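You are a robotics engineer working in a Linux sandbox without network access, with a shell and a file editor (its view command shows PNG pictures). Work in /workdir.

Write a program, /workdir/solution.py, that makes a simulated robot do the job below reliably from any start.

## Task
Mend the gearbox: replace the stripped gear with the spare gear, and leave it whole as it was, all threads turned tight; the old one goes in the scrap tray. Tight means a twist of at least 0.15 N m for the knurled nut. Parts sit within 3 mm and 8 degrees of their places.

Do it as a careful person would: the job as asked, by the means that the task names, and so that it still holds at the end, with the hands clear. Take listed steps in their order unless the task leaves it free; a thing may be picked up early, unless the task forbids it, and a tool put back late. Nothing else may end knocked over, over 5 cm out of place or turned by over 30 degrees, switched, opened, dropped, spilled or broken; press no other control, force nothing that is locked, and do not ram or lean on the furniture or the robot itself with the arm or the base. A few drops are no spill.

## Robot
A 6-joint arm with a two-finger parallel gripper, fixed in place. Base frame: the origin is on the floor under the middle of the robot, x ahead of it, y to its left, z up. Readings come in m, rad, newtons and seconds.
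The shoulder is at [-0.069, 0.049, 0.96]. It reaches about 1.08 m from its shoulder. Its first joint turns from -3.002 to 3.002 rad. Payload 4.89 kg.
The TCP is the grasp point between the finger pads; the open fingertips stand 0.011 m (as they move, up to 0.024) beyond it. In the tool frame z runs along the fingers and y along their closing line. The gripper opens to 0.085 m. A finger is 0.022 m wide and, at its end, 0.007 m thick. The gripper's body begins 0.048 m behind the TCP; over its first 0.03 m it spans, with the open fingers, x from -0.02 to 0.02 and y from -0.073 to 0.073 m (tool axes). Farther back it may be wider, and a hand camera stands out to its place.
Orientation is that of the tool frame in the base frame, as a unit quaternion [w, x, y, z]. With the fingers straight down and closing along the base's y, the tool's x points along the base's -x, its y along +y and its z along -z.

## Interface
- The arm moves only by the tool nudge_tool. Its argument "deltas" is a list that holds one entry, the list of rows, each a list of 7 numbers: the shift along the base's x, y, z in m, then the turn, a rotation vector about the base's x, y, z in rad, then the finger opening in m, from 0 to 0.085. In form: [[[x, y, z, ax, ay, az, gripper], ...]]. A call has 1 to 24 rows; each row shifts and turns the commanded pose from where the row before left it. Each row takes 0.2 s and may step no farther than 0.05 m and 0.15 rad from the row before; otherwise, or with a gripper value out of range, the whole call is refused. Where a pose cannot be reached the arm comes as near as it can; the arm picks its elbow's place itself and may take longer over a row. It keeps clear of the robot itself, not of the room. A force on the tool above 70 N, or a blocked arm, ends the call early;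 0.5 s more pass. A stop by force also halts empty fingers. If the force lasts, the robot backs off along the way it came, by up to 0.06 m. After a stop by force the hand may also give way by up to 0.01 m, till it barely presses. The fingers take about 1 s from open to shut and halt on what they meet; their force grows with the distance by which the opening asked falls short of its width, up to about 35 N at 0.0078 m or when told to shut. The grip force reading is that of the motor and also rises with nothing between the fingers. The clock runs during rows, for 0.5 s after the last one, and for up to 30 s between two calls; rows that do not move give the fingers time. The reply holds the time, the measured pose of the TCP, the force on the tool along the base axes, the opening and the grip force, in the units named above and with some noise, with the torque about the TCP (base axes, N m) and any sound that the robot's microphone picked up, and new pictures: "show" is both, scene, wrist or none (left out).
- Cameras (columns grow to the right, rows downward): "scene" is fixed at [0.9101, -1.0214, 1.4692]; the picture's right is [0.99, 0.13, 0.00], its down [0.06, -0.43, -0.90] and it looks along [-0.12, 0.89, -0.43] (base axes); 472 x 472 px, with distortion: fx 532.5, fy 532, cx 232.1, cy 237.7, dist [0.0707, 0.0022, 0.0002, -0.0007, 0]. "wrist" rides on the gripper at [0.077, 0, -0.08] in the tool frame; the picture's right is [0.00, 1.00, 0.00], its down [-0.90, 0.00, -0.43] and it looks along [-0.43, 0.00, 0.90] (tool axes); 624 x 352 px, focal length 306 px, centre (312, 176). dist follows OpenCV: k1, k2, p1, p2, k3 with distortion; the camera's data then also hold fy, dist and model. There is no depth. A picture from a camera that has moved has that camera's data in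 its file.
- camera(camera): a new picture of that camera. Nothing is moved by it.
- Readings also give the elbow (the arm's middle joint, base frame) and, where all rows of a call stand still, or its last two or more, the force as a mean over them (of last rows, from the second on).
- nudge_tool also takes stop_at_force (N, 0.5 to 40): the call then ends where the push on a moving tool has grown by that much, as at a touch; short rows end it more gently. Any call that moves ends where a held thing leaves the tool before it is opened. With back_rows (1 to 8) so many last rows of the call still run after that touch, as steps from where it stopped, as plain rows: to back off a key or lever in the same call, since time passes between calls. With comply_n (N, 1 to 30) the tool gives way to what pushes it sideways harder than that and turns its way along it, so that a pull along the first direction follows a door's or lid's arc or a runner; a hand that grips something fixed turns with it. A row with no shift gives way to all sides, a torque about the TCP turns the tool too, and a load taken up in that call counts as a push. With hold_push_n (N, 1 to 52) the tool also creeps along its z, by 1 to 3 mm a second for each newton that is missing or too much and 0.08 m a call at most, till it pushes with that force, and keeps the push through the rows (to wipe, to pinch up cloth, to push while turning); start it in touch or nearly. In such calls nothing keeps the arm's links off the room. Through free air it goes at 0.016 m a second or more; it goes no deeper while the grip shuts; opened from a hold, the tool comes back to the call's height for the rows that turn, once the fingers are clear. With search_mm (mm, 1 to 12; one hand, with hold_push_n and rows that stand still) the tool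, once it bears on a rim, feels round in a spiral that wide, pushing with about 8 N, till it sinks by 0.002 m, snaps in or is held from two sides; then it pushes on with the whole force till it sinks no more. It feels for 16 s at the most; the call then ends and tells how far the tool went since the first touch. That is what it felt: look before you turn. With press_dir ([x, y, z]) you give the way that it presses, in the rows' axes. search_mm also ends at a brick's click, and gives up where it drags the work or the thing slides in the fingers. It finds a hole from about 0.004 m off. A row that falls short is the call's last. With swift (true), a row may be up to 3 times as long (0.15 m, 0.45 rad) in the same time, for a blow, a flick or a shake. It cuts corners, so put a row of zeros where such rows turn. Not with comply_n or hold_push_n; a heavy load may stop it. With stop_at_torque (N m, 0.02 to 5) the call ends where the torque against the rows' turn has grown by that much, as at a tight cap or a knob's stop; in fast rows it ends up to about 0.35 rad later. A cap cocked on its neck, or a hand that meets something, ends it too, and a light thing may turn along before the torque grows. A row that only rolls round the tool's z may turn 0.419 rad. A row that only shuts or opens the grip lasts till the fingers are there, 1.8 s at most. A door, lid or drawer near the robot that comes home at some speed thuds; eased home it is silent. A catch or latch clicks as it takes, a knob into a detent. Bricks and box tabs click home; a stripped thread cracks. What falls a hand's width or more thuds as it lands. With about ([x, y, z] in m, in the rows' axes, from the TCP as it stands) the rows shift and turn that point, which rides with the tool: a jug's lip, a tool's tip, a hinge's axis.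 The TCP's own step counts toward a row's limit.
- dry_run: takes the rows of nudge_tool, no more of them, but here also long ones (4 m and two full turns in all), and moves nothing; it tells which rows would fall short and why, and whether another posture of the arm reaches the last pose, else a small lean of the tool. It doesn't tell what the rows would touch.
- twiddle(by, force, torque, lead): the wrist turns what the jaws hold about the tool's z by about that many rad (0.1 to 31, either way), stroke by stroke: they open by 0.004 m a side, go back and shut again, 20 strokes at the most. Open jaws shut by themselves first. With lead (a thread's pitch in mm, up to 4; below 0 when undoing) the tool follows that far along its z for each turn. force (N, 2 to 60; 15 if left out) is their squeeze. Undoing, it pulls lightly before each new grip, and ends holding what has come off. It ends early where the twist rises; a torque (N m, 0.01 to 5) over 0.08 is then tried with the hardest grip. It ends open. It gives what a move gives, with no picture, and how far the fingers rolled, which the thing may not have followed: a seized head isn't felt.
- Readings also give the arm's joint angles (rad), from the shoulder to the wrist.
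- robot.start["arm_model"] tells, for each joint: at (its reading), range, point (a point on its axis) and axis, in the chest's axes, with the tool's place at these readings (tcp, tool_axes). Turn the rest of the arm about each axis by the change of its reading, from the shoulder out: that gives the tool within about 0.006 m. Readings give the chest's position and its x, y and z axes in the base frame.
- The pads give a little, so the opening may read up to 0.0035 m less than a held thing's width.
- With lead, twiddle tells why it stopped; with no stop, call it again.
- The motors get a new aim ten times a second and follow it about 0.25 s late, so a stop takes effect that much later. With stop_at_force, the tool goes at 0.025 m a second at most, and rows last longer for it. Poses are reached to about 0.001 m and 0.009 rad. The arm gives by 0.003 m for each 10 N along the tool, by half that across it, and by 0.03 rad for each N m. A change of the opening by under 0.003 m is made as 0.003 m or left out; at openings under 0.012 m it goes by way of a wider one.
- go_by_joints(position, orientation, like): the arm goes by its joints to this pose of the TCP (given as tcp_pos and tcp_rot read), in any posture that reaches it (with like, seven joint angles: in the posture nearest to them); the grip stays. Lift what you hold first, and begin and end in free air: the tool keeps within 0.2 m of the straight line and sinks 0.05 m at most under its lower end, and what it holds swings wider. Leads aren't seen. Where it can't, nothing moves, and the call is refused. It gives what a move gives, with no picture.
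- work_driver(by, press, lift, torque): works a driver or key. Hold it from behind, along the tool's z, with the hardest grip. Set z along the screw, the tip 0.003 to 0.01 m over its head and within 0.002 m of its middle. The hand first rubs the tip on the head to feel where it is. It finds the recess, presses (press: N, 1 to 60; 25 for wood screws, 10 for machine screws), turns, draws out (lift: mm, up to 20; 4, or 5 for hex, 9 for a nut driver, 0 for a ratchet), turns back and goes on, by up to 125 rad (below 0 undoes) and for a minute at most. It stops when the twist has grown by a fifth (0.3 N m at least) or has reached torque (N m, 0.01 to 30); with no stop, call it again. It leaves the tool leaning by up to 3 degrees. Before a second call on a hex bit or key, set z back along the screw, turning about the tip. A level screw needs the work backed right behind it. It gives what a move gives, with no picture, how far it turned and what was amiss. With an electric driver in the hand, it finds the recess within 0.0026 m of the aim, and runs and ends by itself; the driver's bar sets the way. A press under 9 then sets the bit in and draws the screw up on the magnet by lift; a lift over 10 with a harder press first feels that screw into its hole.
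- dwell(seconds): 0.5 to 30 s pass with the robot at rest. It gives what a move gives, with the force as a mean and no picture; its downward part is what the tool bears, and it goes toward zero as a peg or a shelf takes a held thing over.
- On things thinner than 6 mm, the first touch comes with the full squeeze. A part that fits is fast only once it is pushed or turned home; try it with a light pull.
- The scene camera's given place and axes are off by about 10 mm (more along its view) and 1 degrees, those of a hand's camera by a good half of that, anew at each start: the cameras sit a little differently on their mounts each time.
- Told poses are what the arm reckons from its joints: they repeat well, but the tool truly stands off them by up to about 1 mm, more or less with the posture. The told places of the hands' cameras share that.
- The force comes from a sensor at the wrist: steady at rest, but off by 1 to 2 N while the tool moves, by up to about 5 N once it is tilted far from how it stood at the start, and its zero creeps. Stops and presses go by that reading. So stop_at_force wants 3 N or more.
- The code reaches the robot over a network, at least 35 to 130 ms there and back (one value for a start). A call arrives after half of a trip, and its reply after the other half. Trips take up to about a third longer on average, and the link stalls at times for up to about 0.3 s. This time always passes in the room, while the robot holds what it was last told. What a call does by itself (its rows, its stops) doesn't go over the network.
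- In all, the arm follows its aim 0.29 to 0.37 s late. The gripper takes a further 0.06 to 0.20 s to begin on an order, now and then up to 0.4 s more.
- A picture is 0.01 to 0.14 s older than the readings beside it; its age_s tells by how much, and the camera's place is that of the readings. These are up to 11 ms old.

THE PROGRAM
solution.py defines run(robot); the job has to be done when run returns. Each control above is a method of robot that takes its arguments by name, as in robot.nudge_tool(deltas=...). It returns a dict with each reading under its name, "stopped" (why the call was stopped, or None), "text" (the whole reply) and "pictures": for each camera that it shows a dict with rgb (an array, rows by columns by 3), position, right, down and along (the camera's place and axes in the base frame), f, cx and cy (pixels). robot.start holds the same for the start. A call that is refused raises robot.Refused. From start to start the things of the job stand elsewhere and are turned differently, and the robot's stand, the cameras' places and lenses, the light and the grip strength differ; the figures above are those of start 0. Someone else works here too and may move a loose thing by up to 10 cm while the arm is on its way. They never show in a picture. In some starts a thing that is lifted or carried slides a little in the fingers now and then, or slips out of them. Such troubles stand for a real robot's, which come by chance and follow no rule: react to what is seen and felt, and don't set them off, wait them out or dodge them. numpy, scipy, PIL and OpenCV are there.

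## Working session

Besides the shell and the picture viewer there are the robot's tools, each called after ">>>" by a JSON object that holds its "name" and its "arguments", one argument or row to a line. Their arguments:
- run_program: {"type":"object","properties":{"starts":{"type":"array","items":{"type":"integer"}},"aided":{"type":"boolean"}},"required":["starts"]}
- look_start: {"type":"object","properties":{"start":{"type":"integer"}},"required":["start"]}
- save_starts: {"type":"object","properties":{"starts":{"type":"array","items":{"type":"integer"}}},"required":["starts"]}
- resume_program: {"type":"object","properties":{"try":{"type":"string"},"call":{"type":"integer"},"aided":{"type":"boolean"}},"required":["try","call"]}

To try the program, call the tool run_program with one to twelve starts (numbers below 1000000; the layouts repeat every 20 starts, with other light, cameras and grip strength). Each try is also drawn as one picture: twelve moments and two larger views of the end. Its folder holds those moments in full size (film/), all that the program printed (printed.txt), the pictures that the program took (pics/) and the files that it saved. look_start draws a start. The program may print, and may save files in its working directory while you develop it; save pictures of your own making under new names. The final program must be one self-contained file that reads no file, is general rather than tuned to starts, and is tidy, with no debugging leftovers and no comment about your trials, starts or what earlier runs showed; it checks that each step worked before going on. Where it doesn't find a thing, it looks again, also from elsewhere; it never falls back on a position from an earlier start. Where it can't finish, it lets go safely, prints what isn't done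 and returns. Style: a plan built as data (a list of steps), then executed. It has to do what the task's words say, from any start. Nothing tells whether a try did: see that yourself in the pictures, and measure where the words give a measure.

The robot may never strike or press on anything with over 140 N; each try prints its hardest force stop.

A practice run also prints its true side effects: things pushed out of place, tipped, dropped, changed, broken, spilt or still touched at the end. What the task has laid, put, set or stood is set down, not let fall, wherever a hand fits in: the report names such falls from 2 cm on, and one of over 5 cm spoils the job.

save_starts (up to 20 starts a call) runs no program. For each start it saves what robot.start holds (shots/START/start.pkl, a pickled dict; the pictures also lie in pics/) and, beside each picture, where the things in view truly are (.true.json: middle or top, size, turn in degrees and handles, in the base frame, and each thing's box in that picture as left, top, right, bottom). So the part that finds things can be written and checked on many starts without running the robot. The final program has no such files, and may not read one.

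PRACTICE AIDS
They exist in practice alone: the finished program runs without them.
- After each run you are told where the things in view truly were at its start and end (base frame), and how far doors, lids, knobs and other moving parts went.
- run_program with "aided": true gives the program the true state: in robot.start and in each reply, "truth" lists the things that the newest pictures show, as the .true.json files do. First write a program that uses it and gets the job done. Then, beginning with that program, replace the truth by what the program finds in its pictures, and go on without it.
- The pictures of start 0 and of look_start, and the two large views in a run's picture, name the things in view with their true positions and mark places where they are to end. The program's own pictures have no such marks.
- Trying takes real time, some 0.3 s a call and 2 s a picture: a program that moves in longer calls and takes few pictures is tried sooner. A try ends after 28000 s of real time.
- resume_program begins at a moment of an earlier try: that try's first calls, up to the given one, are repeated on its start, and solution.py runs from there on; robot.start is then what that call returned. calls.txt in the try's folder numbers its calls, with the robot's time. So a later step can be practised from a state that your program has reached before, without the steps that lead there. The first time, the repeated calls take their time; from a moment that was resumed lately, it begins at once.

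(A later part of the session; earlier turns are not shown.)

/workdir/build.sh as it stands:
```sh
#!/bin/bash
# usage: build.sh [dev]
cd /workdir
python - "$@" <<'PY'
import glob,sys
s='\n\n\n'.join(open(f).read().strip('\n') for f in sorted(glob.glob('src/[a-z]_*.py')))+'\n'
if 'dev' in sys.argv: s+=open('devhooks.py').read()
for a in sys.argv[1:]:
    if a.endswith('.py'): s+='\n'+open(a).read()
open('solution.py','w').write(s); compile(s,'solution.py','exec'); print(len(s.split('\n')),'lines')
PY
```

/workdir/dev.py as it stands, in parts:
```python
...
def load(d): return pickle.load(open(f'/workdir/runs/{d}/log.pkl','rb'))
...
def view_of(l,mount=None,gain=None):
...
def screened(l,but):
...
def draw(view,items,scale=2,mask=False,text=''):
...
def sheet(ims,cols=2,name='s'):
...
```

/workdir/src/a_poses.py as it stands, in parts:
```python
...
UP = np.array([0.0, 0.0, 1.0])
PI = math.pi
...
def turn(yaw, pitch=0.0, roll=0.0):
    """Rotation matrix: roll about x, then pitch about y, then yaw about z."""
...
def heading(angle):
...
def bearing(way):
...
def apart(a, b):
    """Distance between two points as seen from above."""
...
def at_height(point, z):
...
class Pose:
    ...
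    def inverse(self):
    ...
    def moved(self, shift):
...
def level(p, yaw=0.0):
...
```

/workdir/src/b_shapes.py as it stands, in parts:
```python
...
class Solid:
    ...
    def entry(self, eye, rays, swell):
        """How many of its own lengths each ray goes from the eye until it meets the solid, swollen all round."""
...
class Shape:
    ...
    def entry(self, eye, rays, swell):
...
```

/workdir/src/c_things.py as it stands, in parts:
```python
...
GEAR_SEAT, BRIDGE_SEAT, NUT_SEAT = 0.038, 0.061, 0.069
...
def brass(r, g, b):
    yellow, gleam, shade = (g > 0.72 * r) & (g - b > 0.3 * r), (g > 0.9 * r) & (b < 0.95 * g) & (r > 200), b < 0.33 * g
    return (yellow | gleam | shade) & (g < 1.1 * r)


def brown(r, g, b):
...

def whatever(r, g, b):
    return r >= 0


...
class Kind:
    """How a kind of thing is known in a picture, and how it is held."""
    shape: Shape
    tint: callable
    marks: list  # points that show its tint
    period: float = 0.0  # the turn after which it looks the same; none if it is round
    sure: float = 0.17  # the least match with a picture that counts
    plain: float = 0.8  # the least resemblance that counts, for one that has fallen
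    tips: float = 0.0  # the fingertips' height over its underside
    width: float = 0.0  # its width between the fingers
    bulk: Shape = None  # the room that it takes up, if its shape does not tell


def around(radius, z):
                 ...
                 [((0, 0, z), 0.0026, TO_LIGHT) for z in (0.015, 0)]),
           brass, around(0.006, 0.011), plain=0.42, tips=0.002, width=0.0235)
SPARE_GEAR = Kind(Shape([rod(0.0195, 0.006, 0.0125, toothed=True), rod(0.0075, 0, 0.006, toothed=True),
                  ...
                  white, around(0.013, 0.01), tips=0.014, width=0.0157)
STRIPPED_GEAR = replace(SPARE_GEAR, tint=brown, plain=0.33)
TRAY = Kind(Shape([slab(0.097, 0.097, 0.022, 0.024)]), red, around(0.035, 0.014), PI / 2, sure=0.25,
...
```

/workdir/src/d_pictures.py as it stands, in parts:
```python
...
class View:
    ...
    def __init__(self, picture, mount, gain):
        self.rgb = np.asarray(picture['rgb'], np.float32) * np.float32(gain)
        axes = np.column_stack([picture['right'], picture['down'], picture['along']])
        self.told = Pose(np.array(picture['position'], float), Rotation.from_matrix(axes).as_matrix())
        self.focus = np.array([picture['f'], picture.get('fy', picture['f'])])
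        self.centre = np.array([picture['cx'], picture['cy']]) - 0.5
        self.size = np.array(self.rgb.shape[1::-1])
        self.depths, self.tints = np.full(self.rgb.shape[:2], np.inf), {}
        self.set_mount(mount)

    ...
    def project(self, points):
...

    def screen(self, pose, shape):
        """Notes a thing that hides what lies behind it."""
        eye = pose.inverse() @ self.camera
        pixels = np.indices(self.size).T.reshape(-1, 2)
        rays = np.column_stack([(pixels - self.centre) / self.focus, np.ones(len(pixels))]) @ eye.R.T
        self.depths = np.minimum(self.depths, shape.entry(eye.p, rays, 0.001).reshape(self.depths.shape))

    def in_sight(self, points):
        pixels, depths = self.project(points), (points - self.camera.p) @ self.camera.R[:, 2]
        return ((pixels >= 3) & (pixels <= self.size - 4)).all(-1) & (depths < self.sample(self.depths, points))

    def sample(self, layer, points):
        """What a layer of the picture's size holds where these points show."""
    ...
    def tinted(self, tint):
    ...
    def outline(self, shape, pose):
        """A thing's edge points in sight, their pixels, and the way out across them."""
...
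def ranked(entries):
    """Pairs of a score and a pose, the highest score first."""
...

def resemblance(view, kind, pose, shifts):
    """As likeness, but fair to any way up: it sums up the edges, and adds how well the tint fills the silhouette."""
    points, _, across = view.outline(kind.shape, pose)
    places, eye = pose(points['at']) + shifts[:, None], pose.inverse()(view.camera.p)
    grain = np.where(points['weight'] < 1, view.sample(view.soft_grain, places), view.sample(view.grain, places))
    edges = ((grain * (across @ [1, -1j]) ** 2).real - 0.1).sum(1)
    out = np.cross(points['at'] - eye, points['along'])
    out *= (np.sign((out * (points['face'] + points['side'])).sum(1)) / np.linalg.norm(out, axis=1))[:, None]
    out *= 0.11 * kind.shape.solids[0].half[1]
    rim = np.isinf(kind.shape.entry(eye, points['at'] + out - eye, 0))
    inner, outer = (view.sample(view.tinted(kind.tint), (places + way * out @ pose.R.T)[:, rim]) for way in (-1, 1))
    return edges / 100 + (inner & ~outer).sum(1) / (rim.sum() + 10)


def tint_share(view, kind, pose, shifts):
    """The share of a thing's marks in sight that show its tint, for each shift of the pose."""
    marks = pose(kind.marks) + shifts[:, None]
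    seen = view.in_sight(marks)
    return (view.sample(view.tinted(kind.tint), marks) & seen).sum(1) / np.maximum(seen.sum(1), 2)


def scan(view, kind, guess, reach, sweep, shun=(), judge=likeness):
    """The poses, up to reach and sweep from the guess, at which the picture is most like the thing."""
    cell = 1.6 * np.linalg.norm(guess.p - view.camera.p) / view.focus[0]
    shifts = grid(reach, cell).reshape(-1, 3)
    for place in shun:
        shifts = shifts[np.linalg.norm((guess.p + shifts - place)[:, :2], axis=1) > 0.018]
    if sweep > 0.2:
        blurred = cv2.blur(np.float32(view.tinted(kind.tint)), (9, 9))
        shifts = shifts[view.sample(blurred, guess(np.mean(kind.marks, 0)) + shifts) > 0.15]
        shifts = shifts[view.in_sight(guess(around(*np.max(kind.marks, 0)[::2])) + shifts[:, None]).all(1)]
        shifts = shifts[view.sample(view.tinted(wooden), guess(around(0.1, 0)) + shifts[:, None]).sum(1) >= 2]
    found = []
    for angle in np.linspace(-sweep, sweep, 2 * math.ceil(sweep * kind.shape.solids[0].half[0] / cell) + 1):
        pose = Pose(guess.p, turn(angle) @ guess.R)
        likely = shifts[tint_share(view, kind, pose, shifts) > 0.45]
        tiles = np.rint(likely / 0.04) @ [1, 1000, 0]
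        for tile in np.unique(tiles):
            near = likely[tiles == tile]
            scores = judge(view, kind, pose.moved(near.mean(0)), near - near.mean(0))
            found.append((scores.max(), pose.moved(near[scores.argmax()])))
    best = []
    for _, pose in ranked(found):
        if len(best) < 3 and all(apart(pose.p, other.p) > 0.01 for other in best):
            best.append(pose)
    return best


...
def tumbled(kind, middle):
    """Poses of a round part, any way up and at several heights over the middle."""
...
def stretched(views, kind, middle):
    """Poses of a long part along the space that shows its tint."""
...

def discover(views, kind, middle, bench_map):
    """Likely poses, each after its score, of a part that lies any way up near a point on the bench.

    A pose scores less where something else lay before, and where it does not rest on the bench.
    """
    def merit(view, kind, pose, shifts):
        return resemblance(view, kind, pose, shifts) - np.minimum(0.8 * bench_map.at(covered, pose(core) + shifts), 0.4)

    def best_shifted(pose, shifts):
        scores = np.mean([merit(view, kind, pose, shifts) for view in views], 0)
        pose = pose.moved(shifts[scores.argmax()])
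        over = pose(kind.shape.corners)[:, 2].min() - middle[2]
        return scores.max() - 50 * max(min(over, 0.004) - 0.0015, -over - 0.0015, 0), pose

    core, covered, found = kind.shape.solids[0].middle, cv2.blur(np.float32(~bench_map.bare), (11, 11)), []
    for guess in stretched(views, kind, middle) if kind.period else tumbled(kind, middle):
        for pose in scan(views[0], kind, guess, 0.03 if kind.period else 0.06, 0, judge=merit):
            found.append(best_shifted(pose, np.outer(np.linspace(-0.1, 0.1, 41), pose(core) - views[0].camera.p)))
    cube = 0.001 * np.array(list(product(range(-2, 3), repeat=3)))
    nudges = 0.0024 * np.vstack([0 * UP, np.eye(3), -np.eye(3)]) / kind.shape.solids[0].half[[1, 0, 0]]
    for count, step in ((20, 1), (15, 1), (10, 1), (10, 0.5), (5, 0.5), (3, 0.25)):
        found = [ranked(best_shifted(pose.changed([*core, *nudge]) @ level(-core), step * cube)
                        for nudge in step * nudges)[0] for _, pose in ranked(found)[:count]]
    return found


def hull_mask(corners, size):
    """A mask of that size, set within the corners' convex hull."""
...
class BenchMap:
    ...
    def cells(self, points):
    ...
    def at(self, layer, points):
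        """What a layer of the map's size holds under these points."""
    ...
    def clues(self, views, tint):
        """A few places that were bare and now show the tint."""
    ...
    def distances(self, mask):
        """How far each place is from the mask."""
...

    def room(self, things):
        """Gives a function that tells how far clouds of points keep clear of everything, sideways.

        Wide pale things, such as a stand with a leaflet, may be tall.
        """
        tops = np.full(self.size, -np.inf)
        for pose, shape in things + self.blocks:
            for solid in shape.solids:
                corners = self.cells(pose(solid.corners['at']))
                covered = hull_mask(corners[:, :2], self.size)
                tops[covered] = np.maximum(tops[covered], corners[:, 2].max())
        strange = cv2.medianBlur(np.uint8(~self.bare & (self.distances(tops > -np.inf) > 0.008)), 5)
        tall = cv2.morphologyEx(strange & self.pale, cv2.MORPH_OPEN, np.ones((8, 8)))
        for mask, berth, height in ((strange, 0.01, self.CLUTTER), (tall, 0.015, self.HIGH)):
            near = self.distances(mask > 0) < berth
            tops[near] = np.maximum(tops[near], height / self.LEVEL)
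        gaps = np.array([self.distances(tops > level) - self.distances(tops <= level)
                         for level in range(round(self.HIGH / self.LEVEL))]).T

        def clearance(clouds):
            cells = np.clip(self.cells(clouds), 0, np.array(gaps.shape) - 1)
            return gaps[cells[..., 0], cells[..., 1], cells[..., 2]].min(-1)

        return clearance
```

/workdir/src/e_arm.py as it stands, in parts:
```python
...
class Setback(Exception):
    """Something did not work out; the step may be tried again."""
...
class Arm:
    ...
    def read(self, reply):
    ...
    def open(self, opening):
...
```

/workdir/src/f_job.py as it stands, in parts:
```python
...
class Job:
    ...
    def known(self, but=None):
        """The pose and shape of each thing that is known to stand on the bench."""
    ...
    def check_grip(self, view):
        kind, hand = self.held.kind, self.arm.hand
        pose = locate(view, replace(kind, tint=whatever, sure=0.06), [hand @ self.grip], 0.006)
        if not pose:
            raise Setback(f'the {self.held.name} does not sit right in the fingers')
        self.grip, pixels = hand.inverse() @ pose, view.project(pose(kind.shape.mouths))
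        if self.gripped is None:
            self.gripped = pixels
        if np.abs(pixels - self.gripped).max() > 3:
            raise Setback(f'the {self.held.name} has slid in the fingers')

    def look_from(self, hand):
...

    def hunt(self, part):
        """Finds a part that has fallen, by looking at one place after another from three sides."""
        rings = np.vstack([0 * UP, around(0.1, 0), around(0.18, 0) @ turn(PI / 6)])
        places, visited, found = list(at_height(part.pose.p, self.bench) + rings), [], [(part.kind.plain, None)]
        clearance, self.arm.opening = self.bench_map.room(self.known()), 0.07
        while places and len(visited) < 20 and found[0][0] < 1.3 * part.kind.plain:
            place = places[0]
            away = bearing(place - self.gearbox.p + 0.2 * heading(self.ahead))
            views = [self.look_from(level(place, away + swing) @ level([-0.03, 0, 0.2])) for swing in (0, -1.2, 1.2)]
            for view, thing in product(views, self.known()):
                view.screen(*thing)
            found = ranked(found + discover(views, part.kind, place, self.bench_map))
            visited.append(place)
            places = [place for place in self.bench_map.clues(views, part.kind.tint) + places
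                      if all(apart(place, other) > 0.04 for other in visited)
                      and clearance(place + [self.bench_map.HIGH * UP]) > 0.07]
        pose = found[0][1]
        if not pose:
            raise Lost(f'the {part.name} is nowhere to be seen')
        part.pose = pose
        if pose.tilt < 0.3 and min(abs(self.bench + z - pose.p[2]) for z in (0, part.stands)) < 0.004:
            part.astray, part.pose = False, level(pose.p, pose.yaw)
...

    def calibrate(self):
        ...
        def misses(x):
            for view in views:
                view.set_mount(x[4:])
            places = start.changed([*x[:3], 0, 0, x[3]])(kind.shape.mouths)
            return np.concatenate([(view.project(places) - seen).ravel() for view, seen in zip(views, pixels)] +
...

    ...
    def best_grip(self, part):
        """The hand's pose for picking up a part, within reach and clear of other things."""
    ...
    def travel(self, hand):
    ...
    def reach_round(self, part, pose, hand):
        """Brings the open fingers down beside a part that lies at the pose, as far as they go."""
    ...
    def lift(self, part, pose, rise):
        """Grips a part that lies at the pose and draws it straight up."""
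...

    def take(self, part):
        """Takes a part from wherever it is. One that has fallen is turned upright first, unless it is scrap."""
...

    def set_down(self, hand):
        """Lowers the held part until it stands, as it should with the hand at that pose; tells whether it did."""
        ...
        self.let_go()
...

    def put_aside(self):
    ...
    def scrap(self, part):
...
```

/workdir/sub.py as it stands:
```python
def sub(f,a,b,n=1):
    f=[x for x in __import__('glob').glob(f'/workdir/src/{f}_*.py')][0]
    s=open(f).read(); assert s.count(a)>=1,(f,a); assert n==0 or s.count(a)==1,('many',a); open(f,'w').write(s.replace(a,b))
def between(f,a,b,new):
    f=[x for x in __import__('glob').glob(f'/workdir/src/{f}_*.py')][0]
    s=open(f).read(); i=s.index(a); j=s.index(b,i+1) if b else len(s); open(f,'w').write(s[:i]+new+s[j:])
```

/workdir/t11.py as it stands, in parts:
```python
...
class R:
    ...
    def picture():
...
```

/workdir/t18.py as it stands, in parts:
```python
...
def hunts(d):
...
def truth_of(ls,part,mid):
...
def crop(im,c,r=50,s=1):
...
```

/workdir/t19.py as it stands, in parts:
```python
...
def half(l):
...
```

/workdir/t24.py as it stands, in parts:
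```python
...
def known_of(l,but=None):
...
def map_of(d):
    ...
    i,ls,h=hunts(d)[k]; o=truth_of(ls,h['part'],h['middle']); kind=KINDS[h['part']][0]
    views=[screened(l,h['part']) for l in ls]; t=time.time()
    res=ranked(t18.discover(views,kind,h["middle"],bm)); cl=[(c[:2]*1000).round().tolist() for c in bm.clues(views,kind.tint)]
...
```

View /workdir/tmp/s.png

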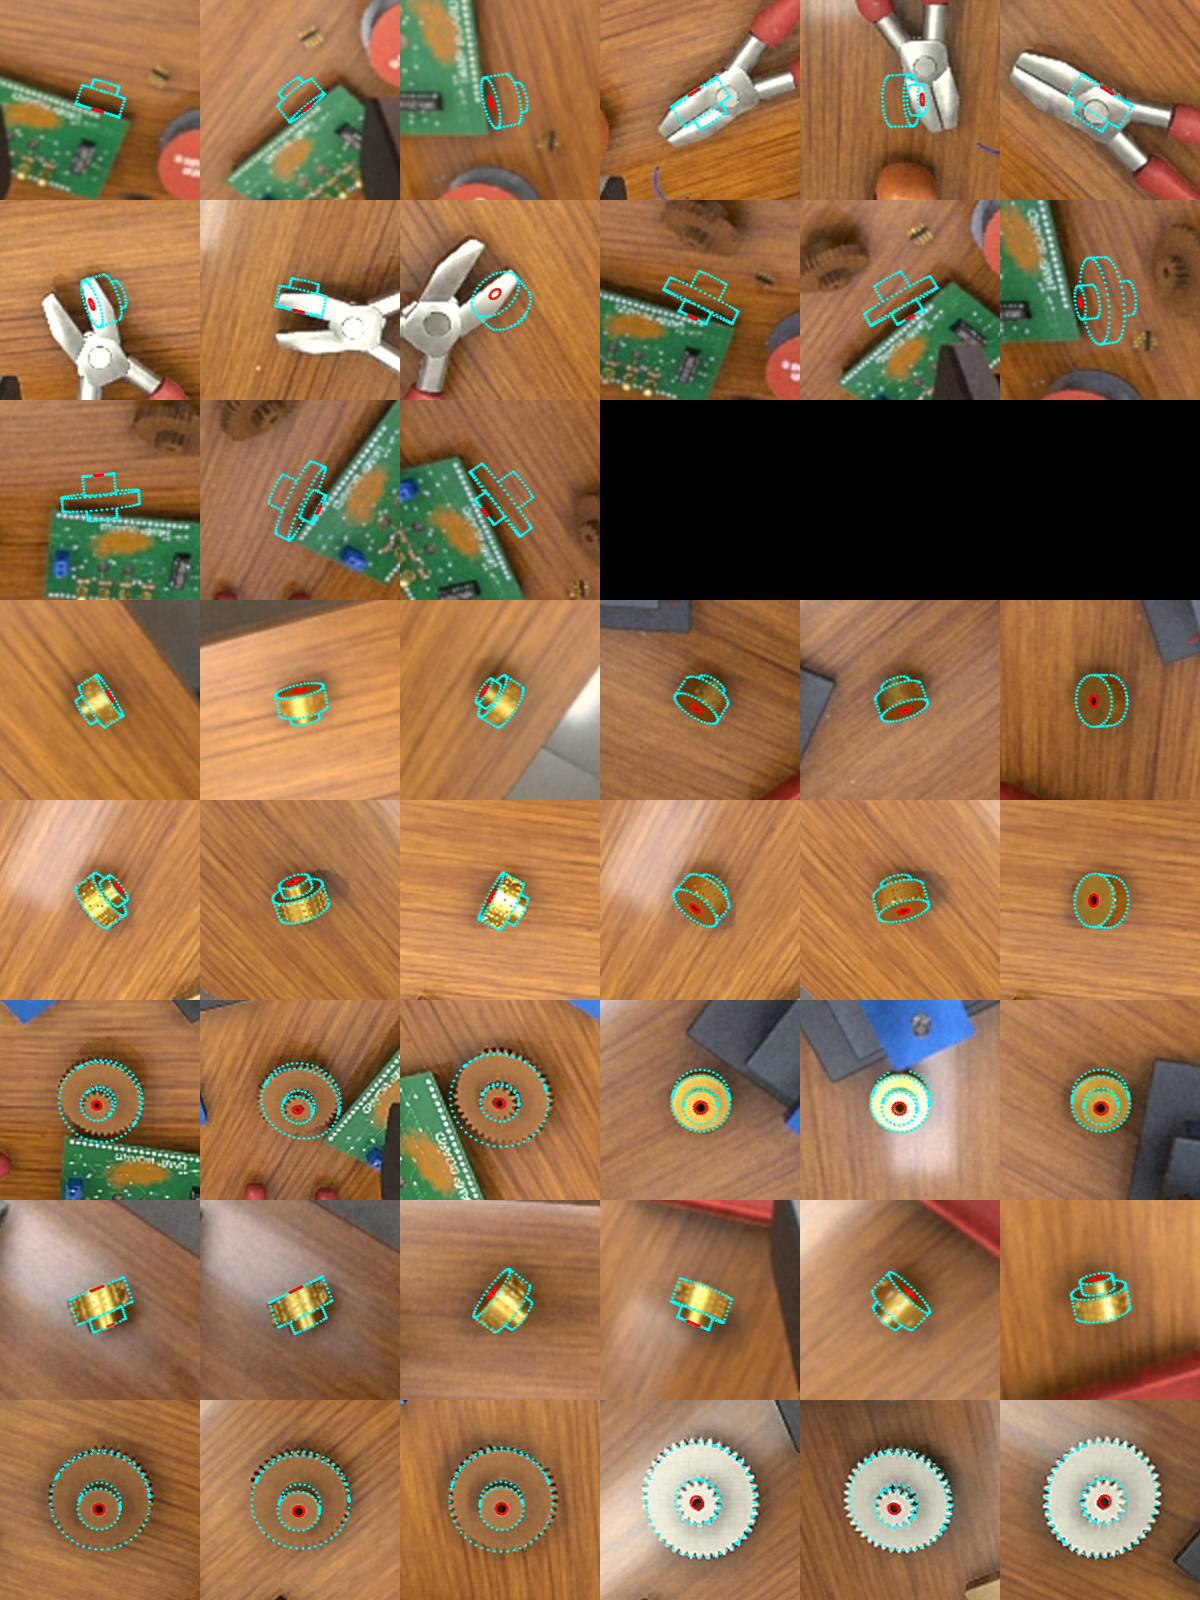

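```bash
cd /workdir; cp -r src old/src_021; python - <<'E'
from sub import *
sub('d',"""        self.depths, self.tints = np.full(self.rgb.shape[:2], np.inf), {}
""","""        self.depths, self.trust, self.tints = np.full(self.rgb.shape[:2], np.inf), np.ones(self.rgb.shape[:2]), {}
""")
between('d',"    def screen(self, pose, shape):","    def in_sight",'''    def rays(self):
        """For each pixel, the way in which it looks."""
        pixels = np.indices(self.size).T
        return np.dstack([(pixels - self.centre) / self.focus, np.ones(self.depths.shape)]) @ self.camera.R.T

    def screen(self, pose, shape):
        """Notes a thing that hides what lies behind it."""
        depths = shape.entry(pose.inverse()(self.camera.p), self.rays().reshape(-1, 3) @ pose.R, 0.001)
        self.depths = np.minimum(self.depths, depths.reshape(self.depths.shape))

''')
sub('d',"""    edges = ((grain * (across @ [1, -1j]) ** 2).real - 0.1).sum(1)
""","""    edges = (grain * (across @ [1, -1j]) ** 2).real - 0.1
""")
sub('d',"""    return edges / 100 + (inner & ~outer).sum(1) / (rim.sum() + 10)
""","""    trust, tinted = view.sample(view.trust, places), np.minimum(1.3 * tint_share(view, kind, pose, shifts), 1)
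    return tinted * ((trust * edges).sum(1) / 100 + (trust[:, rim] * (inner & ~outer)).sum(1) / (rim.sum() + 10))
""")
between('d',"def discover(","    cube = ",'''def discover(views, kind, middle, bench_map):
    """Likely poses, each after its score, of a part that lies any way up near a point on the bench."""
    def best_shifted(pose, shifts):
        scores = np.mean([resemblance(view, kind, pose, shifts) for view in views], 0)
        over = pose(kind.shape.corners)[:, 2].min() + shifts[:, 2] - middle[2]
        scores -= 50 * np.maximum(np.abs(np.where(bench_map.at(open_bench, pose(core) + shifts), over,
                                                  np.minimum(over, 0.004))) - 0.0015, 0)
        return scores.max(), pose.moved(shifts[scores.argmax()])

    core, open_bench, found = kind.shape.solids[0].middle, bench_map.distances(~bench_map.bare) > 0.012, []
    for guess in stretched(views, kind, middle) if kind.period else tumbled(kind, middle):
        for pose in scan(views[0], kind, guess, 0.03 if kind.period else 0.06, 0, judge=resemblance):
            found.append(best_shifted(pose, np.outer(np.linspace(-0.1, 0.1, 41), pose(core) - views[0].camera.p)))
''')
between('d',"    def room(self, things):","        tall = ",'''    def relief(self, things):
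        """The level of the known things' tops, and where other things lie."""
        tops = np.full(self.size, -np.inf)
        for pose, shape in things + self.blocks:
            for solid in shape.solids:
                corners = self.cells(pose(solid.corners['at']))
                covered = hull_mask(corners[:, :2], self.size)
                tops[covered] = np.maximum(tops[covered], corners[:, 2].max())
        return tops, cv2.medianBlur(np.uint8(~self.bare & (self.distances(tops > -np.inf) > 0.008)), 5)

    def discount(self, view, things):
        """Keeps what lay on the bench before from passing for something new in a picture."""
        for thing in things:
            view.screen(*thing)
        rays, old = view.rays(), self.distances(self.relief(things)[1] > 0) < 0.008
        drop = self.places[0, 0, 2] + 0.004 - view.camera.p[2]
        view.trust[self.at(old, view.camera.p + rays * drop / np.minimum(rays[..., 2:], -0.01))] = 0.4

    def room(self, things):
        """Gives a function that tells how far clouds of points keep clear of everything, sideways.

        Wide pale things, such as a stand with a leaflet, may be tall.
        """
        tops, strange = self.relief(things)
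''')
sub('f',"""            for view, thing in product(views, self.known()):
                view.screen(*thing)
""","""            for view in views:
                self.bench_map.discount(view, self.known())
""")
s=open('t24.py').read()
s=s.replace("views=[screened(l,h['part']) for l in ls]; t=time.time()","views=[view_of(l) for l in ls]; [bm.discount(v,known_of(ls[-1],h['part'])) for v in views]; t=time.time()")
open('t24.py','w').write(s)
E
python - <<'E'
from t18 import *
for i,(j,ls,h) in enumerate(hunts('021_start81')):
    o=truth_of(ls,h['part'],h['middle']); print(i,h['part'],h['middle']*1000,o and (o['centre'],o['tilt']))
E
(timeout 570 python t24.py tmpA 021_start84:8 021_start93:6 021_start93:10 021_start81:6 021_start81:12 021_start81:5 018_start87:3 > tmp/a.txt 2>&1 &  timeout 570 python t24.py tmpB 021_start84:2 021_start81:0 021_start96:2 021_start96:3 021_start96:7 018_start81:0 018_start81:1 018_start84:2 018_start87:2  > tmp/b.txt 2>&1; wait); cat tmp/a.txt tmp/b.txt
```

```text
0 second nut [543.4  681.6  749.81] ([0.562, 0.686, 0.76], 43)
1 second nut [586.84 712.08 749.81] ([0.586, 0.712, 0.757], 0)
2 bridge [547.3  687.5  749.81] ([0.557, 0.67, 0.762], 6)
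3 bridge [514.   681.16 749.81] ([0.512, 0.682, 0.754], 0)
4 stripped gear [596.9  613.2  749.81] ([0.698, 0.705, 0.763], 140)
5 stripped gear [696.9  613.2  749.81] ([0.698, 0.705, 0.763], 140)
6 stripped gear [646.9  699.8  749.81] ([0.698, 0.705, 0.763], 140)
7 stripped gear [546.9  699.8  749.81] ([0.698, 0.705, 0.763], 140)
8 stripped gear [496.9  613.2  749.81] ([0.698, 0.705, 0.763], 140)
9 stripped gear [546.9  526.6  749.81] ([0.698, 0.705, 0.763], 140)
10 stripped gear [646.9  526.6  749.81] ([0.698, 0.705, 0.763], 140)
11 stripped gear [752.78 523.2  749.81] ([0.698, 0.705, 0.763], 140)
12 stripped gear [752.78 703.2  749.81] ([0.698, 0.705, 0.763], 140)
13 stripped gear [760.94 738.05 749.81] ([0.698, 0.705, 0.763], 140)
14 stripped gear [692.39 791.94 749.81] ([0.698, 0.705, 0.763], 140)
15 stripped gear [690.98 793.77 749.81] ([0.698, 0.705, 0.763], 140)
16 stripped gear [688.84 796.22 749.81] ([0.698, 0.705, 0.763], 140)
17 stripped gear [691.98 795.71 749.81] ([0.698, 0.705, 0.763], 140)
18 stripped gear [697.83 802.68 749.81] ([0.698, 0.705, 0.763], 140)
start84:8 first nut ([0.663, 0.438, 0.826], 0) -> [725.5  571.16 761.59] 0.10@59 0.10@58 0.10@59 [[954.0, 574.0], [520.0, 447.0]] 8
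start93:6 first nut ([0.799, 0.536, 0.757], 180) -> [901.52 415.07 761.66] 0.61@103 0.61@107 0.59@104 [[942.0, 714.0]] 16
start93:10 first nut ([0.799, 0.536, 0.757], 180) -> [757.46 440.58 761.84] 0.46@73 0.45@108 0.45@59 [[927.0, 281.0], [775.0, 448.0]] 16
start81:6 stripped gear ([0.698, 0.705, 0.763], 140) -> [626.88 639.98 768.08] 0.30@93 0.30@94 0.30@93 [[471.0, 617.0], [900.0, 834.0]] 99
start81:12 stripped gear ([0.698, 0.705, 0.763], 140) -> [736.48 731.13 767.21] 0.25@115 0.25@115 0.25@115 [[940.0, 931.0], [1009.0, 885.0]] 70
start81:5 stripped gear ([0.698, 0.705, 0.763], 140) -> [643.87 631.53 767.82] 0.28@102 0.28@106 0.28@106 [[977.0, 886.0], [811.0, 835.0]] 79
start87:3 spare gear ([0.773, 0.259, 0.761], 180) -> [774.21 258.12 760.55] 1.48@172 1.48@173 1.47@171 [[774.0, 255.0]] 32
start84:2 first nut ([0.525, 0.448, 0.762], 90) -> [524.16 448.87 762.98] 0.53@94 0.52@93 0.42@68 [] 9
start81:0 second nut ([0.562, 0.686, 0.76], 43) -> [562.92 685.33 758.86] 0.73@47 0.70@44 0.67@46 [[906.0, 742.0], [848.0, 784.0]] 14
start96:2 second nut ([0.792, 0.374, 0.762], 90) -> [792.15 373.77 760.14] 0.89@90 0.88@89 0.67@84 [[992.0, 658.0], [599.0, 651.0]] 12
start96:3 second nut ([0.79, 0.374, 0.76], 44) -> [790.82 374.39 758.13] 0.74@47 0.73@50 0.73@51 [[994.0, 658.0], [599.0, 650.0]] 12
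start96:7 stripped gear ([0.78, 0.654, 0.761], 180) -> [780.24 654.94 758.45] 0.49@173 0.46@170 0.45@13 [[516.0, 580.0], [976.0, 662.0]] 83
start81:0 first nut ([0.709, 0.519, 0.757], 180) -> [709.64 519.31 758.67] 1.48@180 1.47@180 1.47@177 [[711.0, 521.0], [769.0, 870.0]] 15
start81:1 first nut ([0.75, 0.368, 0.762], 90) -> [750.76 368.59 762.01] 0.82@87 0.80@86 0.80@85 [[750.0, 368.0], [958.0, 529.0]] 11
start84:2 second nut ([0.635, 0.561, 0.762], 90) -> [634.36 561.19 762.45] 0.59@90 0.54@87 0.52@87 [[485.0, 486.0]] 10
start87:2 stripped gear ([0.607, 0.478, 0.761], 0) -> [608.1  477.15 760.84] 0.57@5 0.57@6 0.57@4 [[492.0, 412.0], [447.0, 428.0]] 127
```

```bash
cd /workdir; cat > t27.py <<'E'
from t24 import *
d='021_start81'; bm=map_of(d); ims=[]
for k in (6,12):
    i,ls,h=hunts(d)[k]; o=truth_of(ls,h['part'],h['middle']); kind=KINDS[h['part']][0]
    views=[view_of(l) for l in ls]; [bm.discount(v,known_of(ls[-1],h['part'])) for v in views]
    cube=0.001*np.array(list(product(range(-3,4),repeat=3))); best=[]
    for yaw in np.arange(0,2*PI,0.1):
        p=Pose(np.array(o['centre']),turn(yaw,math.radians(140)))@level(-0.011*UP)
        s=np.array([resemblance(v,kind,p,cube) for v in views]); j=s.mean(0).argmax(); best.append((s.mean(0)[j],p.moved(cube[j]),s[:,j]))
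    s,p,e=max(best,key=lambda b:b[0]); print(k,s,e,p.p)
    for v in views:
        c=v.project(p(kind.shape.solids[0].middle)); ims+= [crop(draw(v,[],3),c,40,3),crop(draw(v,[(kind.shape,p)],3),c,40,3)]
sheet(ims,6)
# colours of gleam
for d,k in (('021_start93',6),('021_start93',10),('018_start81',0),('021_start96',2),('021_start84',2)):
    i,ls,h=hunts(d)[k]; p=Pose(*h['found']); 
    c={('021_start93',6):[.9015,.415,.7617],('021_start93',10):[.7575,.4406,.7618]}.get((d,k)) or truth_of(ls,h['part'],h['middle'])['centre']
    for l in ls:
        v=view_of(l); a=crop(v.rgb,v.project(np.array(c)),12).reshape(-1,3); r,g,b=a.T; m=(g>0.9*r)&(r>200)
        print(d,k,l['gain'],m.sum(),m.any() and np.percentile((b/g)[m],[10,50,90]))
E
timeout 500 python t27.py
```

```text
6 0.18414887224799226 [0.19 0.23 0.13] [0.71 0.71 0.77]
12 0.2176626923787155 [0.21 0.27 0.17] [0.7  0.71 0.77]
021_start93 6 [1.04 1.05 0.98] 241 [0.93 0.94 0.94]
021_start93 6 [1.04 1.05 0.98] 244 [0.93 0.94 0.94]
021_start93 6 [1.04 1.05 0.98] 207 [0.93 0.94 0.94]
021_start93 10 [1.04 1.05 0.98] 204 [0.93 0.94 0.94]
021_start93 10 [1.04 1.05 0.98] 204 [0.93 0.94 0.94]
021_start93 10 [1.04 1.05 0.98] 174 [0.92 0.94 0.94]
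018_start81 0 [1.14 1.2  1.33] 0 False
018_start81 0 [1.14 1.2  1.33] 488 [0.63 0.72 0.81]
018_start81 0 [1.14 1.2  1.33] 0 False
021_start96 2 [1.11 1.1  1.07] 57 [0.52 0.57 0.63]
021_start96 2 [1.11 1.1  1.07] 2 [0.65 0.68 0.71]
021_start96 2 [1.11 1.1  1.07] 122 [0.59 0.74 0.9 ]
021_start84 2 [1.16 1.03 0.95] 19 [0.59 0.6  0.64]
021_start84 2 [1.16 1.03 0.95] 0 False
021_start84 2 [1.16 1.03 0.95] 0 False
```

View /workdir/tmp/s.png

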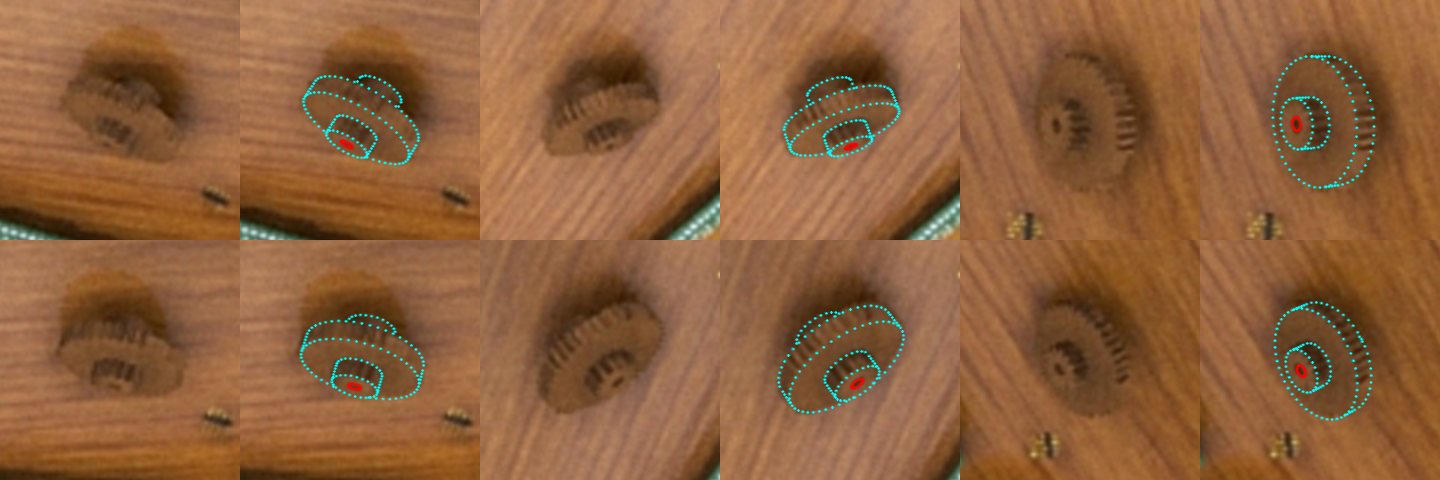

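```bash
cd /workdir; cat > t28.py <<'E'
from t24 import *
for d in sorted(glob.glob('runs/01[67]_*')+glob.glob('runs/021*')):
    d=d[5:]
    try: L=load(d)
    except Exception: continue
    out=[]
    for l in L:
        if l['gearbox'] and 'stripped gear' in l['fitted'] and 'bridge' not in l['fitted'] and not l['held']:
            v=view_of(l); m=Pose(*l['gearbox'])(around(0.013,0.0125)+GEAR_SEAT*UP); m=m[v.in_sight(m)]
            if len(m)<3: continue
            g=np.median(v.sample(v.rgb,m),0); w=np.median(v.rgb[v.tinted(wooden)],0); out.append(g/w)
    print(d,np.array(out).round(2).tolist())
for d,k in (('021_start96',7),('018_start87',2),('021_start81',6)):
    i,ls,h=hunts(d)[k]; o=truth_of(ls,h['part'],h['middle'])
    for l in ls:
        v=view_of(l); m=np.array(o['centre'])+around(0.012,0); g=np.median(v.sample(v.rgb,m),0); w=np.median(v.sample(v.rgb,np.array(o['centre'])+np.vstack([around(0.035,-0.01),around(0.05,-0.01)@turn(.5)])),0); print(d,g/w)
E
timeout 500 python t28.py
```

```text
016_start44 [[0.9800000190734863, 1.0499999523162842, 1.2000000476837158], [0.8999999761581421, 0.9599999785423279, 1.059999942779541]]
016_start46 [[0.949999988079071, 1.0199999809265137, 1.2999999523162842], [0.800000011920929, 0.8399999737739563, 0.949999988079071]]
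016_start51 [[0.8600000143051147, 0.9399999976158142, 1.0499999523162842], [0.8100000023841858, 0.8399999737739563, 0.8700000047683716]]
016_start55 [[0.8600000143051147, 0.9100000262260437, 1.0199999809265137], [0.8299999833106995, 0.8700000047683716, 0.9399999976158142]]
017_start61 [[0.9700000286102295, 1.0199999809265137, 1.1399999856948853], [0.8500000238418579, 0.8999999761581421, 0.9900000095367432]]
017_start62 [[0.9100000262260437, 0.949999988079071, 0.9800000190734863], [0.9100000262260437, 0.9399999976158142, 0.9900000095367432]]
017_start65 []
017_start66 [[0.949999988079071, 1.0499999523162842, 1.2699999809265137], [0.8100000023841858, 0.8500000238418579, 0.949999988079071]]
017_start67 []
017_start68 [[0.800000011920929, 0.8600000143051147, 0.9900000095367432], [0.9300000071525574, 1.0, 1.100000023841858]]
017_start69 [[0.9700000286102295, 1.0199999809265137, 1.1200000047683716], [0.8100000023841858, 0.8500000238418579, 0.9599999785423279]]
017_start72 [[0.9300000071525574, 1.0499999523162842, 1.409999966621399], [0.8799999952316284, 0.9100000262260437, 0.9900000095367432]]
017_start73 [[0.8700000047683716, 0.9200000166893005, 1.0099999904632568], [0.8700000047683716, 0.9200000166893005, 1.0499999523162842]]
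017_start74 [[0.8299999833106995, 0.8500000238418579, 0.9200000166893005]]
017_start78 [[0.9200000166893005, 1.0099999904632568, 1.2599999904632568], [0.9300000071525574, 1.0099999904632568, 1.090000033378601]]
017_start79 [[0.9399999976158142, 1.0, 1.0700000524520874], [0.8100000023841858, 0.8600000143051147, 0.9399999976158142]]
021_start81 [[0.9200000166893005, 1.0099999904632568, 1.340000033378601], [0.9100000262260437, 0.9900000095367432, 1.149999976158142], [0.9599999785423279, 1.0399999618530273, 1.3300000429153442], [0.9200000166893005, 0.9900000095367432, 1.2599999904632568], [0.75, 0.7900000214576721, 0.8700000047683716]]
021_start84 []
021_start87 [[0.8100000023841858, 0.8999999761581421, 1.100000023841858], [0.8100000023841858, 0.8600000143051147, 0.8899999856948853]]
021_start90 []
021_start93 []
021_start96 [[0.8700000047683716, 0.9200000166893005, 0.9900000095367432], [0.8600000143051147, 0.8899999856948853, 0.9800000190734863]]
021_start96 [1.1  1.02 0.9 ]
021_start96 [1.09 1.   1.  ]
021_start96 [1.01 0.94 0.93]
018_start87 [0.83 0.82 0.78]
018_start87 [0.85 0.85 0.8 ]
018_start87 [0.89 0.94 1.08]
021_start81 [0.67 0.67 0.58]
021_start81 [0.64 0.62 0.59]
021_start81 [0.74 0.77 0.74]
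```

```bash
cd /workdir; python - <<'E'
from sub import *
sub('c',"(g > 0.9 * r) & (b < 0.95 * g) & (r > 200)","(g > 0.9 * r) & (b < 0.86 * g) & (r > 200)")
sub('c','''def whatever(r, g, b):''','''def dusky(r, g, b):
    return brown(r, g, b) & (r < 0.8 * cv2.medianBlur(np.uint8(np.minimum(r, 255)), 101))


def whatever(r, g, b):''')
sub('d','''    inner, outer = (view.sample(view.tinted(kind.tint), (places + way * out @ pose.R.T)[:, rim]) for way in (-1, 1))
''','''    shows = view.tinted(dusky if kind.tint is brown and math.sin(pose.tilt) > 0.45 else kind.tint)
    inner, outer = (view.sample(shows, (places + way * out @ pose.R.T)[:, rim]) for way in (-1, 1))
''')
sub('d','''        view.trust[self.at(old, view.camera.p + rays * drop / np.minimum(rays[..., 2:], -0.01))] = 0.4
''','''        view.trust[self.at(old, view.camera.p + rays * drop / np.minimum(rays[..., 2:], -0.01))] = 0.4
        view.trust[ndimage.morphological_gradient(np.uint8(np.isfinite(view.depths)), 11) > 0] = 0.4
''')
E
timeout 100 python t27.py | head -2
(timeout 470 python t24.py tmpA 021_start81:6 021_start81:12 021_start81:5 021_start93:6 021_start93:10 > tmp/a.txt 2>&1 &  timeout 470 python t24.py tmpB 021_start96:7 018_start87:2 021_start81:4 021_start84:2 018_start81:0 021_start96:2 > tmp/b.txt 2>&1; wait); cat tmp/a.txt tmp/b.txt
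```

```text
6 0.47937456183386423 [0.42 0.74 0.27] [0.69 0.71 0.77]
12 0.5630264829234343 [0.54 0.32 0.83] [0.7  0.7  0.77]
start81:6 stripped gear ([0.698, 0.705, 0.763], 140) -> [695.47 705.63 762.03] 0.60@28 0.59@28 0.57@28 [[471.0, 617.0], [900.0, 834.0]] 90
start81:12 stripped gear ([0.698, 0.705, 0.763], 140) -> [700.48 700.9  761.8 ] 0.64@27 0.63@27 0.62@30 [[940.0, 931.0], [1009.0, 885.0]] 69
start81:5 stripped gear ([0.698, 0.705, 0.763], 140) -> [692.43 695.45 768.32] 0.47@86 0.46@90 0.44@90 [[977.0, 886.0], [811.0, 835.0]] 91
start93:6 first nut ([0.799, 0.536, 0.757], 180) -> [901.99 512.01 764.11] 0.23@121 0.19@120 0.14@59 [[942.0, 714.0]] 14
start93:10 first nut ([0.799, 0.536, 0.757], 180) -> [771.56 531.26 770.81] 0.22@58 0.21@58 0.14@120 [[922.0, 513.0]] 13
start96:7 stripped gear ([0.78, 0.654, 0.761], 180) -> [777.02 654.07 759.85] 0.48@27 0.47@150 0.46@27 [[516.0, 580.0], [976.0, 662.0]] 78
start87:2 stripped gear ([0.607, 0.478, 0.761], 0) -> [608.1  477.15 760.84] 0.57@5 0.57@6 0.57@4 [[492.0, 412.0], [447.0, 428.0]] 137
start81:4 stripped gear ([0.698, 0.705, 0.763], 140) -> [563.95 636.48 762.03] 0.11@28 0.10@95 0.10@149 [[817.0, 831.0], [704.0, 540.0]] 64
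start84:2 first nut ([0.525, 0.448, 0.762], 90) -> [524.16 448.87 762.98] 0.53@94 0.52@93 0.42@68 [] 10
start81:0 first nut ([0.709, 0.519, 0.757], 180) -> [709.72 519.42 759.03] 1.43@177 1.42@177 1.42@177 [[710.0, 520.0], [769.0, 870.0]] 14
start96:2 second nut ([0.792, 0.374, 0.762], 90) -> [792.15 373.77 760.14] 0.89@90 0.88@89 0.67@84 [[992.0, 658.0], [599.0, 651.0]] 11
```

```bash
cd /workdir; python - <<'E'
from sub import *
sub('c',"""    plain: float = 0.8  # the least resemblance that counts, for one that has fallen
""","""    plain: float = 0.8  # the least resemblance that counts, for one that has fallen
    aslant: callable = None  # a more telling tint for one that lies on a slant
""")
sub('c',"tint=brown, plain=0.33)","tint=brown, plain=0.33, aslant=dusky)")
sub('c',"plain=0.42","plain=0.36")
sub('c',"""    yellow, gleam, shade = (g > 0.72 * r) & (g - b > 0.3 * r), (g > 0.9 * r) & (b < 0.86 * g) & (r > 200), b < 0.33 * g
    return (yellow | gleam | shade) & (g < 1.1 * r)
""","""    yellow = (g > 0.72 * r) & (g - b > 0.3 * r)
    gleam = (g > 0.9 * r) & (b < 0.86 * g) & (r > 200)
    shade = b < 0.33 * g
    return (yellow | gleam | shade) & (g < 1.1 * r)
""")
between('d',"def resemblance(","def tint_share",'''def tint_share_TMP''')
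sub('d',"def tint_share_TMPdef tint_share","def tint_share")
sub('d',"def scan(",'''def resemblance(view, kind, pose, shifts):
    """As likeness, but fair to any way up: it sums up the edges, and adds how well the tint fills the silhouette."""
    points, _, across = view.outline(kind.shape, pose)
    places, eye = pose(points['at']) + shifts[:, None], pose.inverse()(view.camera.p)
    grain = np.where(points['weight'] < 1, view.sample(view.soft_grain, places), view.sample(view.grain, places))
    edges = (grain * (across @ [1, -1j]) ** 2).real - 0.1

    out = np.cross(points['at'] - eye, points['along'])
    out *= (np.sign((out * (points['face'] + points['side'])).sum(1)) / np.linalg.norm(out, axis=1))[:, None]
    out *= 0.11 * kind.shape.solids[0].half[1]
    rim = np.isinf(kind.shape.entry(eye, points['at'] + out - eye, 0))
    tinted = view.tinted(kind.aslant if kind.aslant and math.sin(pose.tilt) > 0.45 else kind.tint)
    inner, outer = (view.sample(tinted, places + way * out @ pose.R.T) for way in (-1, 1))

    evidence = edges / 100 + (rim & inner & ~outer) / (rim.sum() + 10)
    colour = np.minimum(1.3 * tint_share(view, kind, pose, shifts), 1)
    return colour * (view.sample(view.trust, places) * evidence).sum(1)


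def scan(''')
between('d',"def discover(","    cube = ",'''def discover(views, kind, middle, bench_map):
    """Likely poses, each after its score, of a part that lies any way up near a point on the bench."""
    def best_shifted(pose, shifts):
        hovers = pose(kind.shape.corners)[:, 2].min() + shifts[:, 2] - middle[2]
        hovers = np.where(bench_map.at(open_bench, pose(core) + shifts), hovers, np.minimum(hovers, 0.004))
        scores = np.mean([resemblance(view, kind, pose, shifts) for view in views], 0)
        scores -= 50 * np.maximum(np.abs(hovers) - 0.0015, 0)
        return scores.max(), pose.moved(shifts[scores.argmax()])

    core, open_bench, found = kind.shape.solids[0].middle, bench_map.distances(~bench_map.bare) > 0.012, []
    for guess in stretched(views, kind, middle) if kind.period else tumbled(kind, middle):
        for pose in scan(views[0], kind, guess, 0.03 if kind.period else 0.06, 0, judge=resemblance):
            found.append(best_shifted(pose, np.outer(np.linspace(-0.1, 0.1, 41), pose(core) - views[0].camera.p)))
''')
between('f',"    def hunt(self, part):","        if not pose:\n            raise Lost",'''    def hunt(self, part):
        """Finds a part that has fallen, by looking at one place after another from three sides."""
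        rings = np.vstack([0 * UP, around(0.1, 0), around(0.18, 0) @ turn(PI / 6)])
        places, visited = list(at_height(part.pose.p, self.bench) + rings), []
        score, pose = part.kind.plain, None
        clearance, self.arm.opening = self.bench_map.room(self.known()), 0.07
        while places and len(visited) < 20:
            place = places[0]
            away = bearing(place - self.gearbox.p + 0.2 * heading(self.ahead))
            views = [self.look_from(level(place, away + swing) @ level([-0.03, 0, 0.2])) for swing in (0, -1.2, 1.2)]
            for view in views:
                self.bench_map.discount(view, self.known())
            score, pose = ranked([(score, pose), *discover(views, part.kind, place, self.bench_map)])[0]
            visited.append(place)
            leads = [at_height(pose.p, self.bench)] if pose else []
            if score < 1.3 * part.kind.plain:
                leads += self.bench_map.clues(views, part.kind.tint) + places
            places = [lead for lead in leads if all(apart(lead, other) > 0.04 for other in visited)
                      and clearance(lead + [self.bench_map.HIGH * UP]) > 0.07]
''')
between('f',"    def take(self, part):","    def set_down",'''    def pick_up_fallen(self, part):
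        hand = self.best_grip(part)
        self.travel(hand)
        self.reach_round(part, part.pose, hand)
        self.lift(part, part.pose, 0.026)

    def take(self, part):
        """Takes a part from wherever it is. One that has fallen is turned upright first, unless it is scrap."""
        for _ in range(6):
            if part.astray:
                self.hunt(part)
            method = self.pick_up_fallen if part.astray else self.take_out if part.fitted else self.pick_up
            method(part)
            if not part.astray or part.kind is STRIPPED_GEAR:
                return
            self.put_aside()
        raise Setback(f'the {part.name} does not stand up')

''')
E
./build.sh dev sabotage.py; awk 'length>120{print FILENAME": "FNR": "length}' src/*.py;  timeout 300 python t24.py tmpB 021_start84:2 021_start81:6 021_start96:2
```

```text
1532 lines
src/d_pictures.py: 225: 121
src/f_job.py: 286: 123
start84:2 first nut ([0.525, 0.448, 0.762], 90) -> [524.16 448.87 762.98] 0.53@94 0.52@93 0.42@68 [] 10
start81:6 stripped gear ([0.698, 0.705, 0.763], 140) -> [695.47 705.63 762.03] 0.60@28 0.59@28 0.57@28 [[471.0, 617.0], [900.0, 834.0]] 112
start96:2 second nut ([0.792, 0.374, 0.762], 90) -> [792.15 373.77 760.14] 0.89@90 0.88@89 0.67@84 [[992.0, 658.0], [599.0, 651.0]] 11
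```

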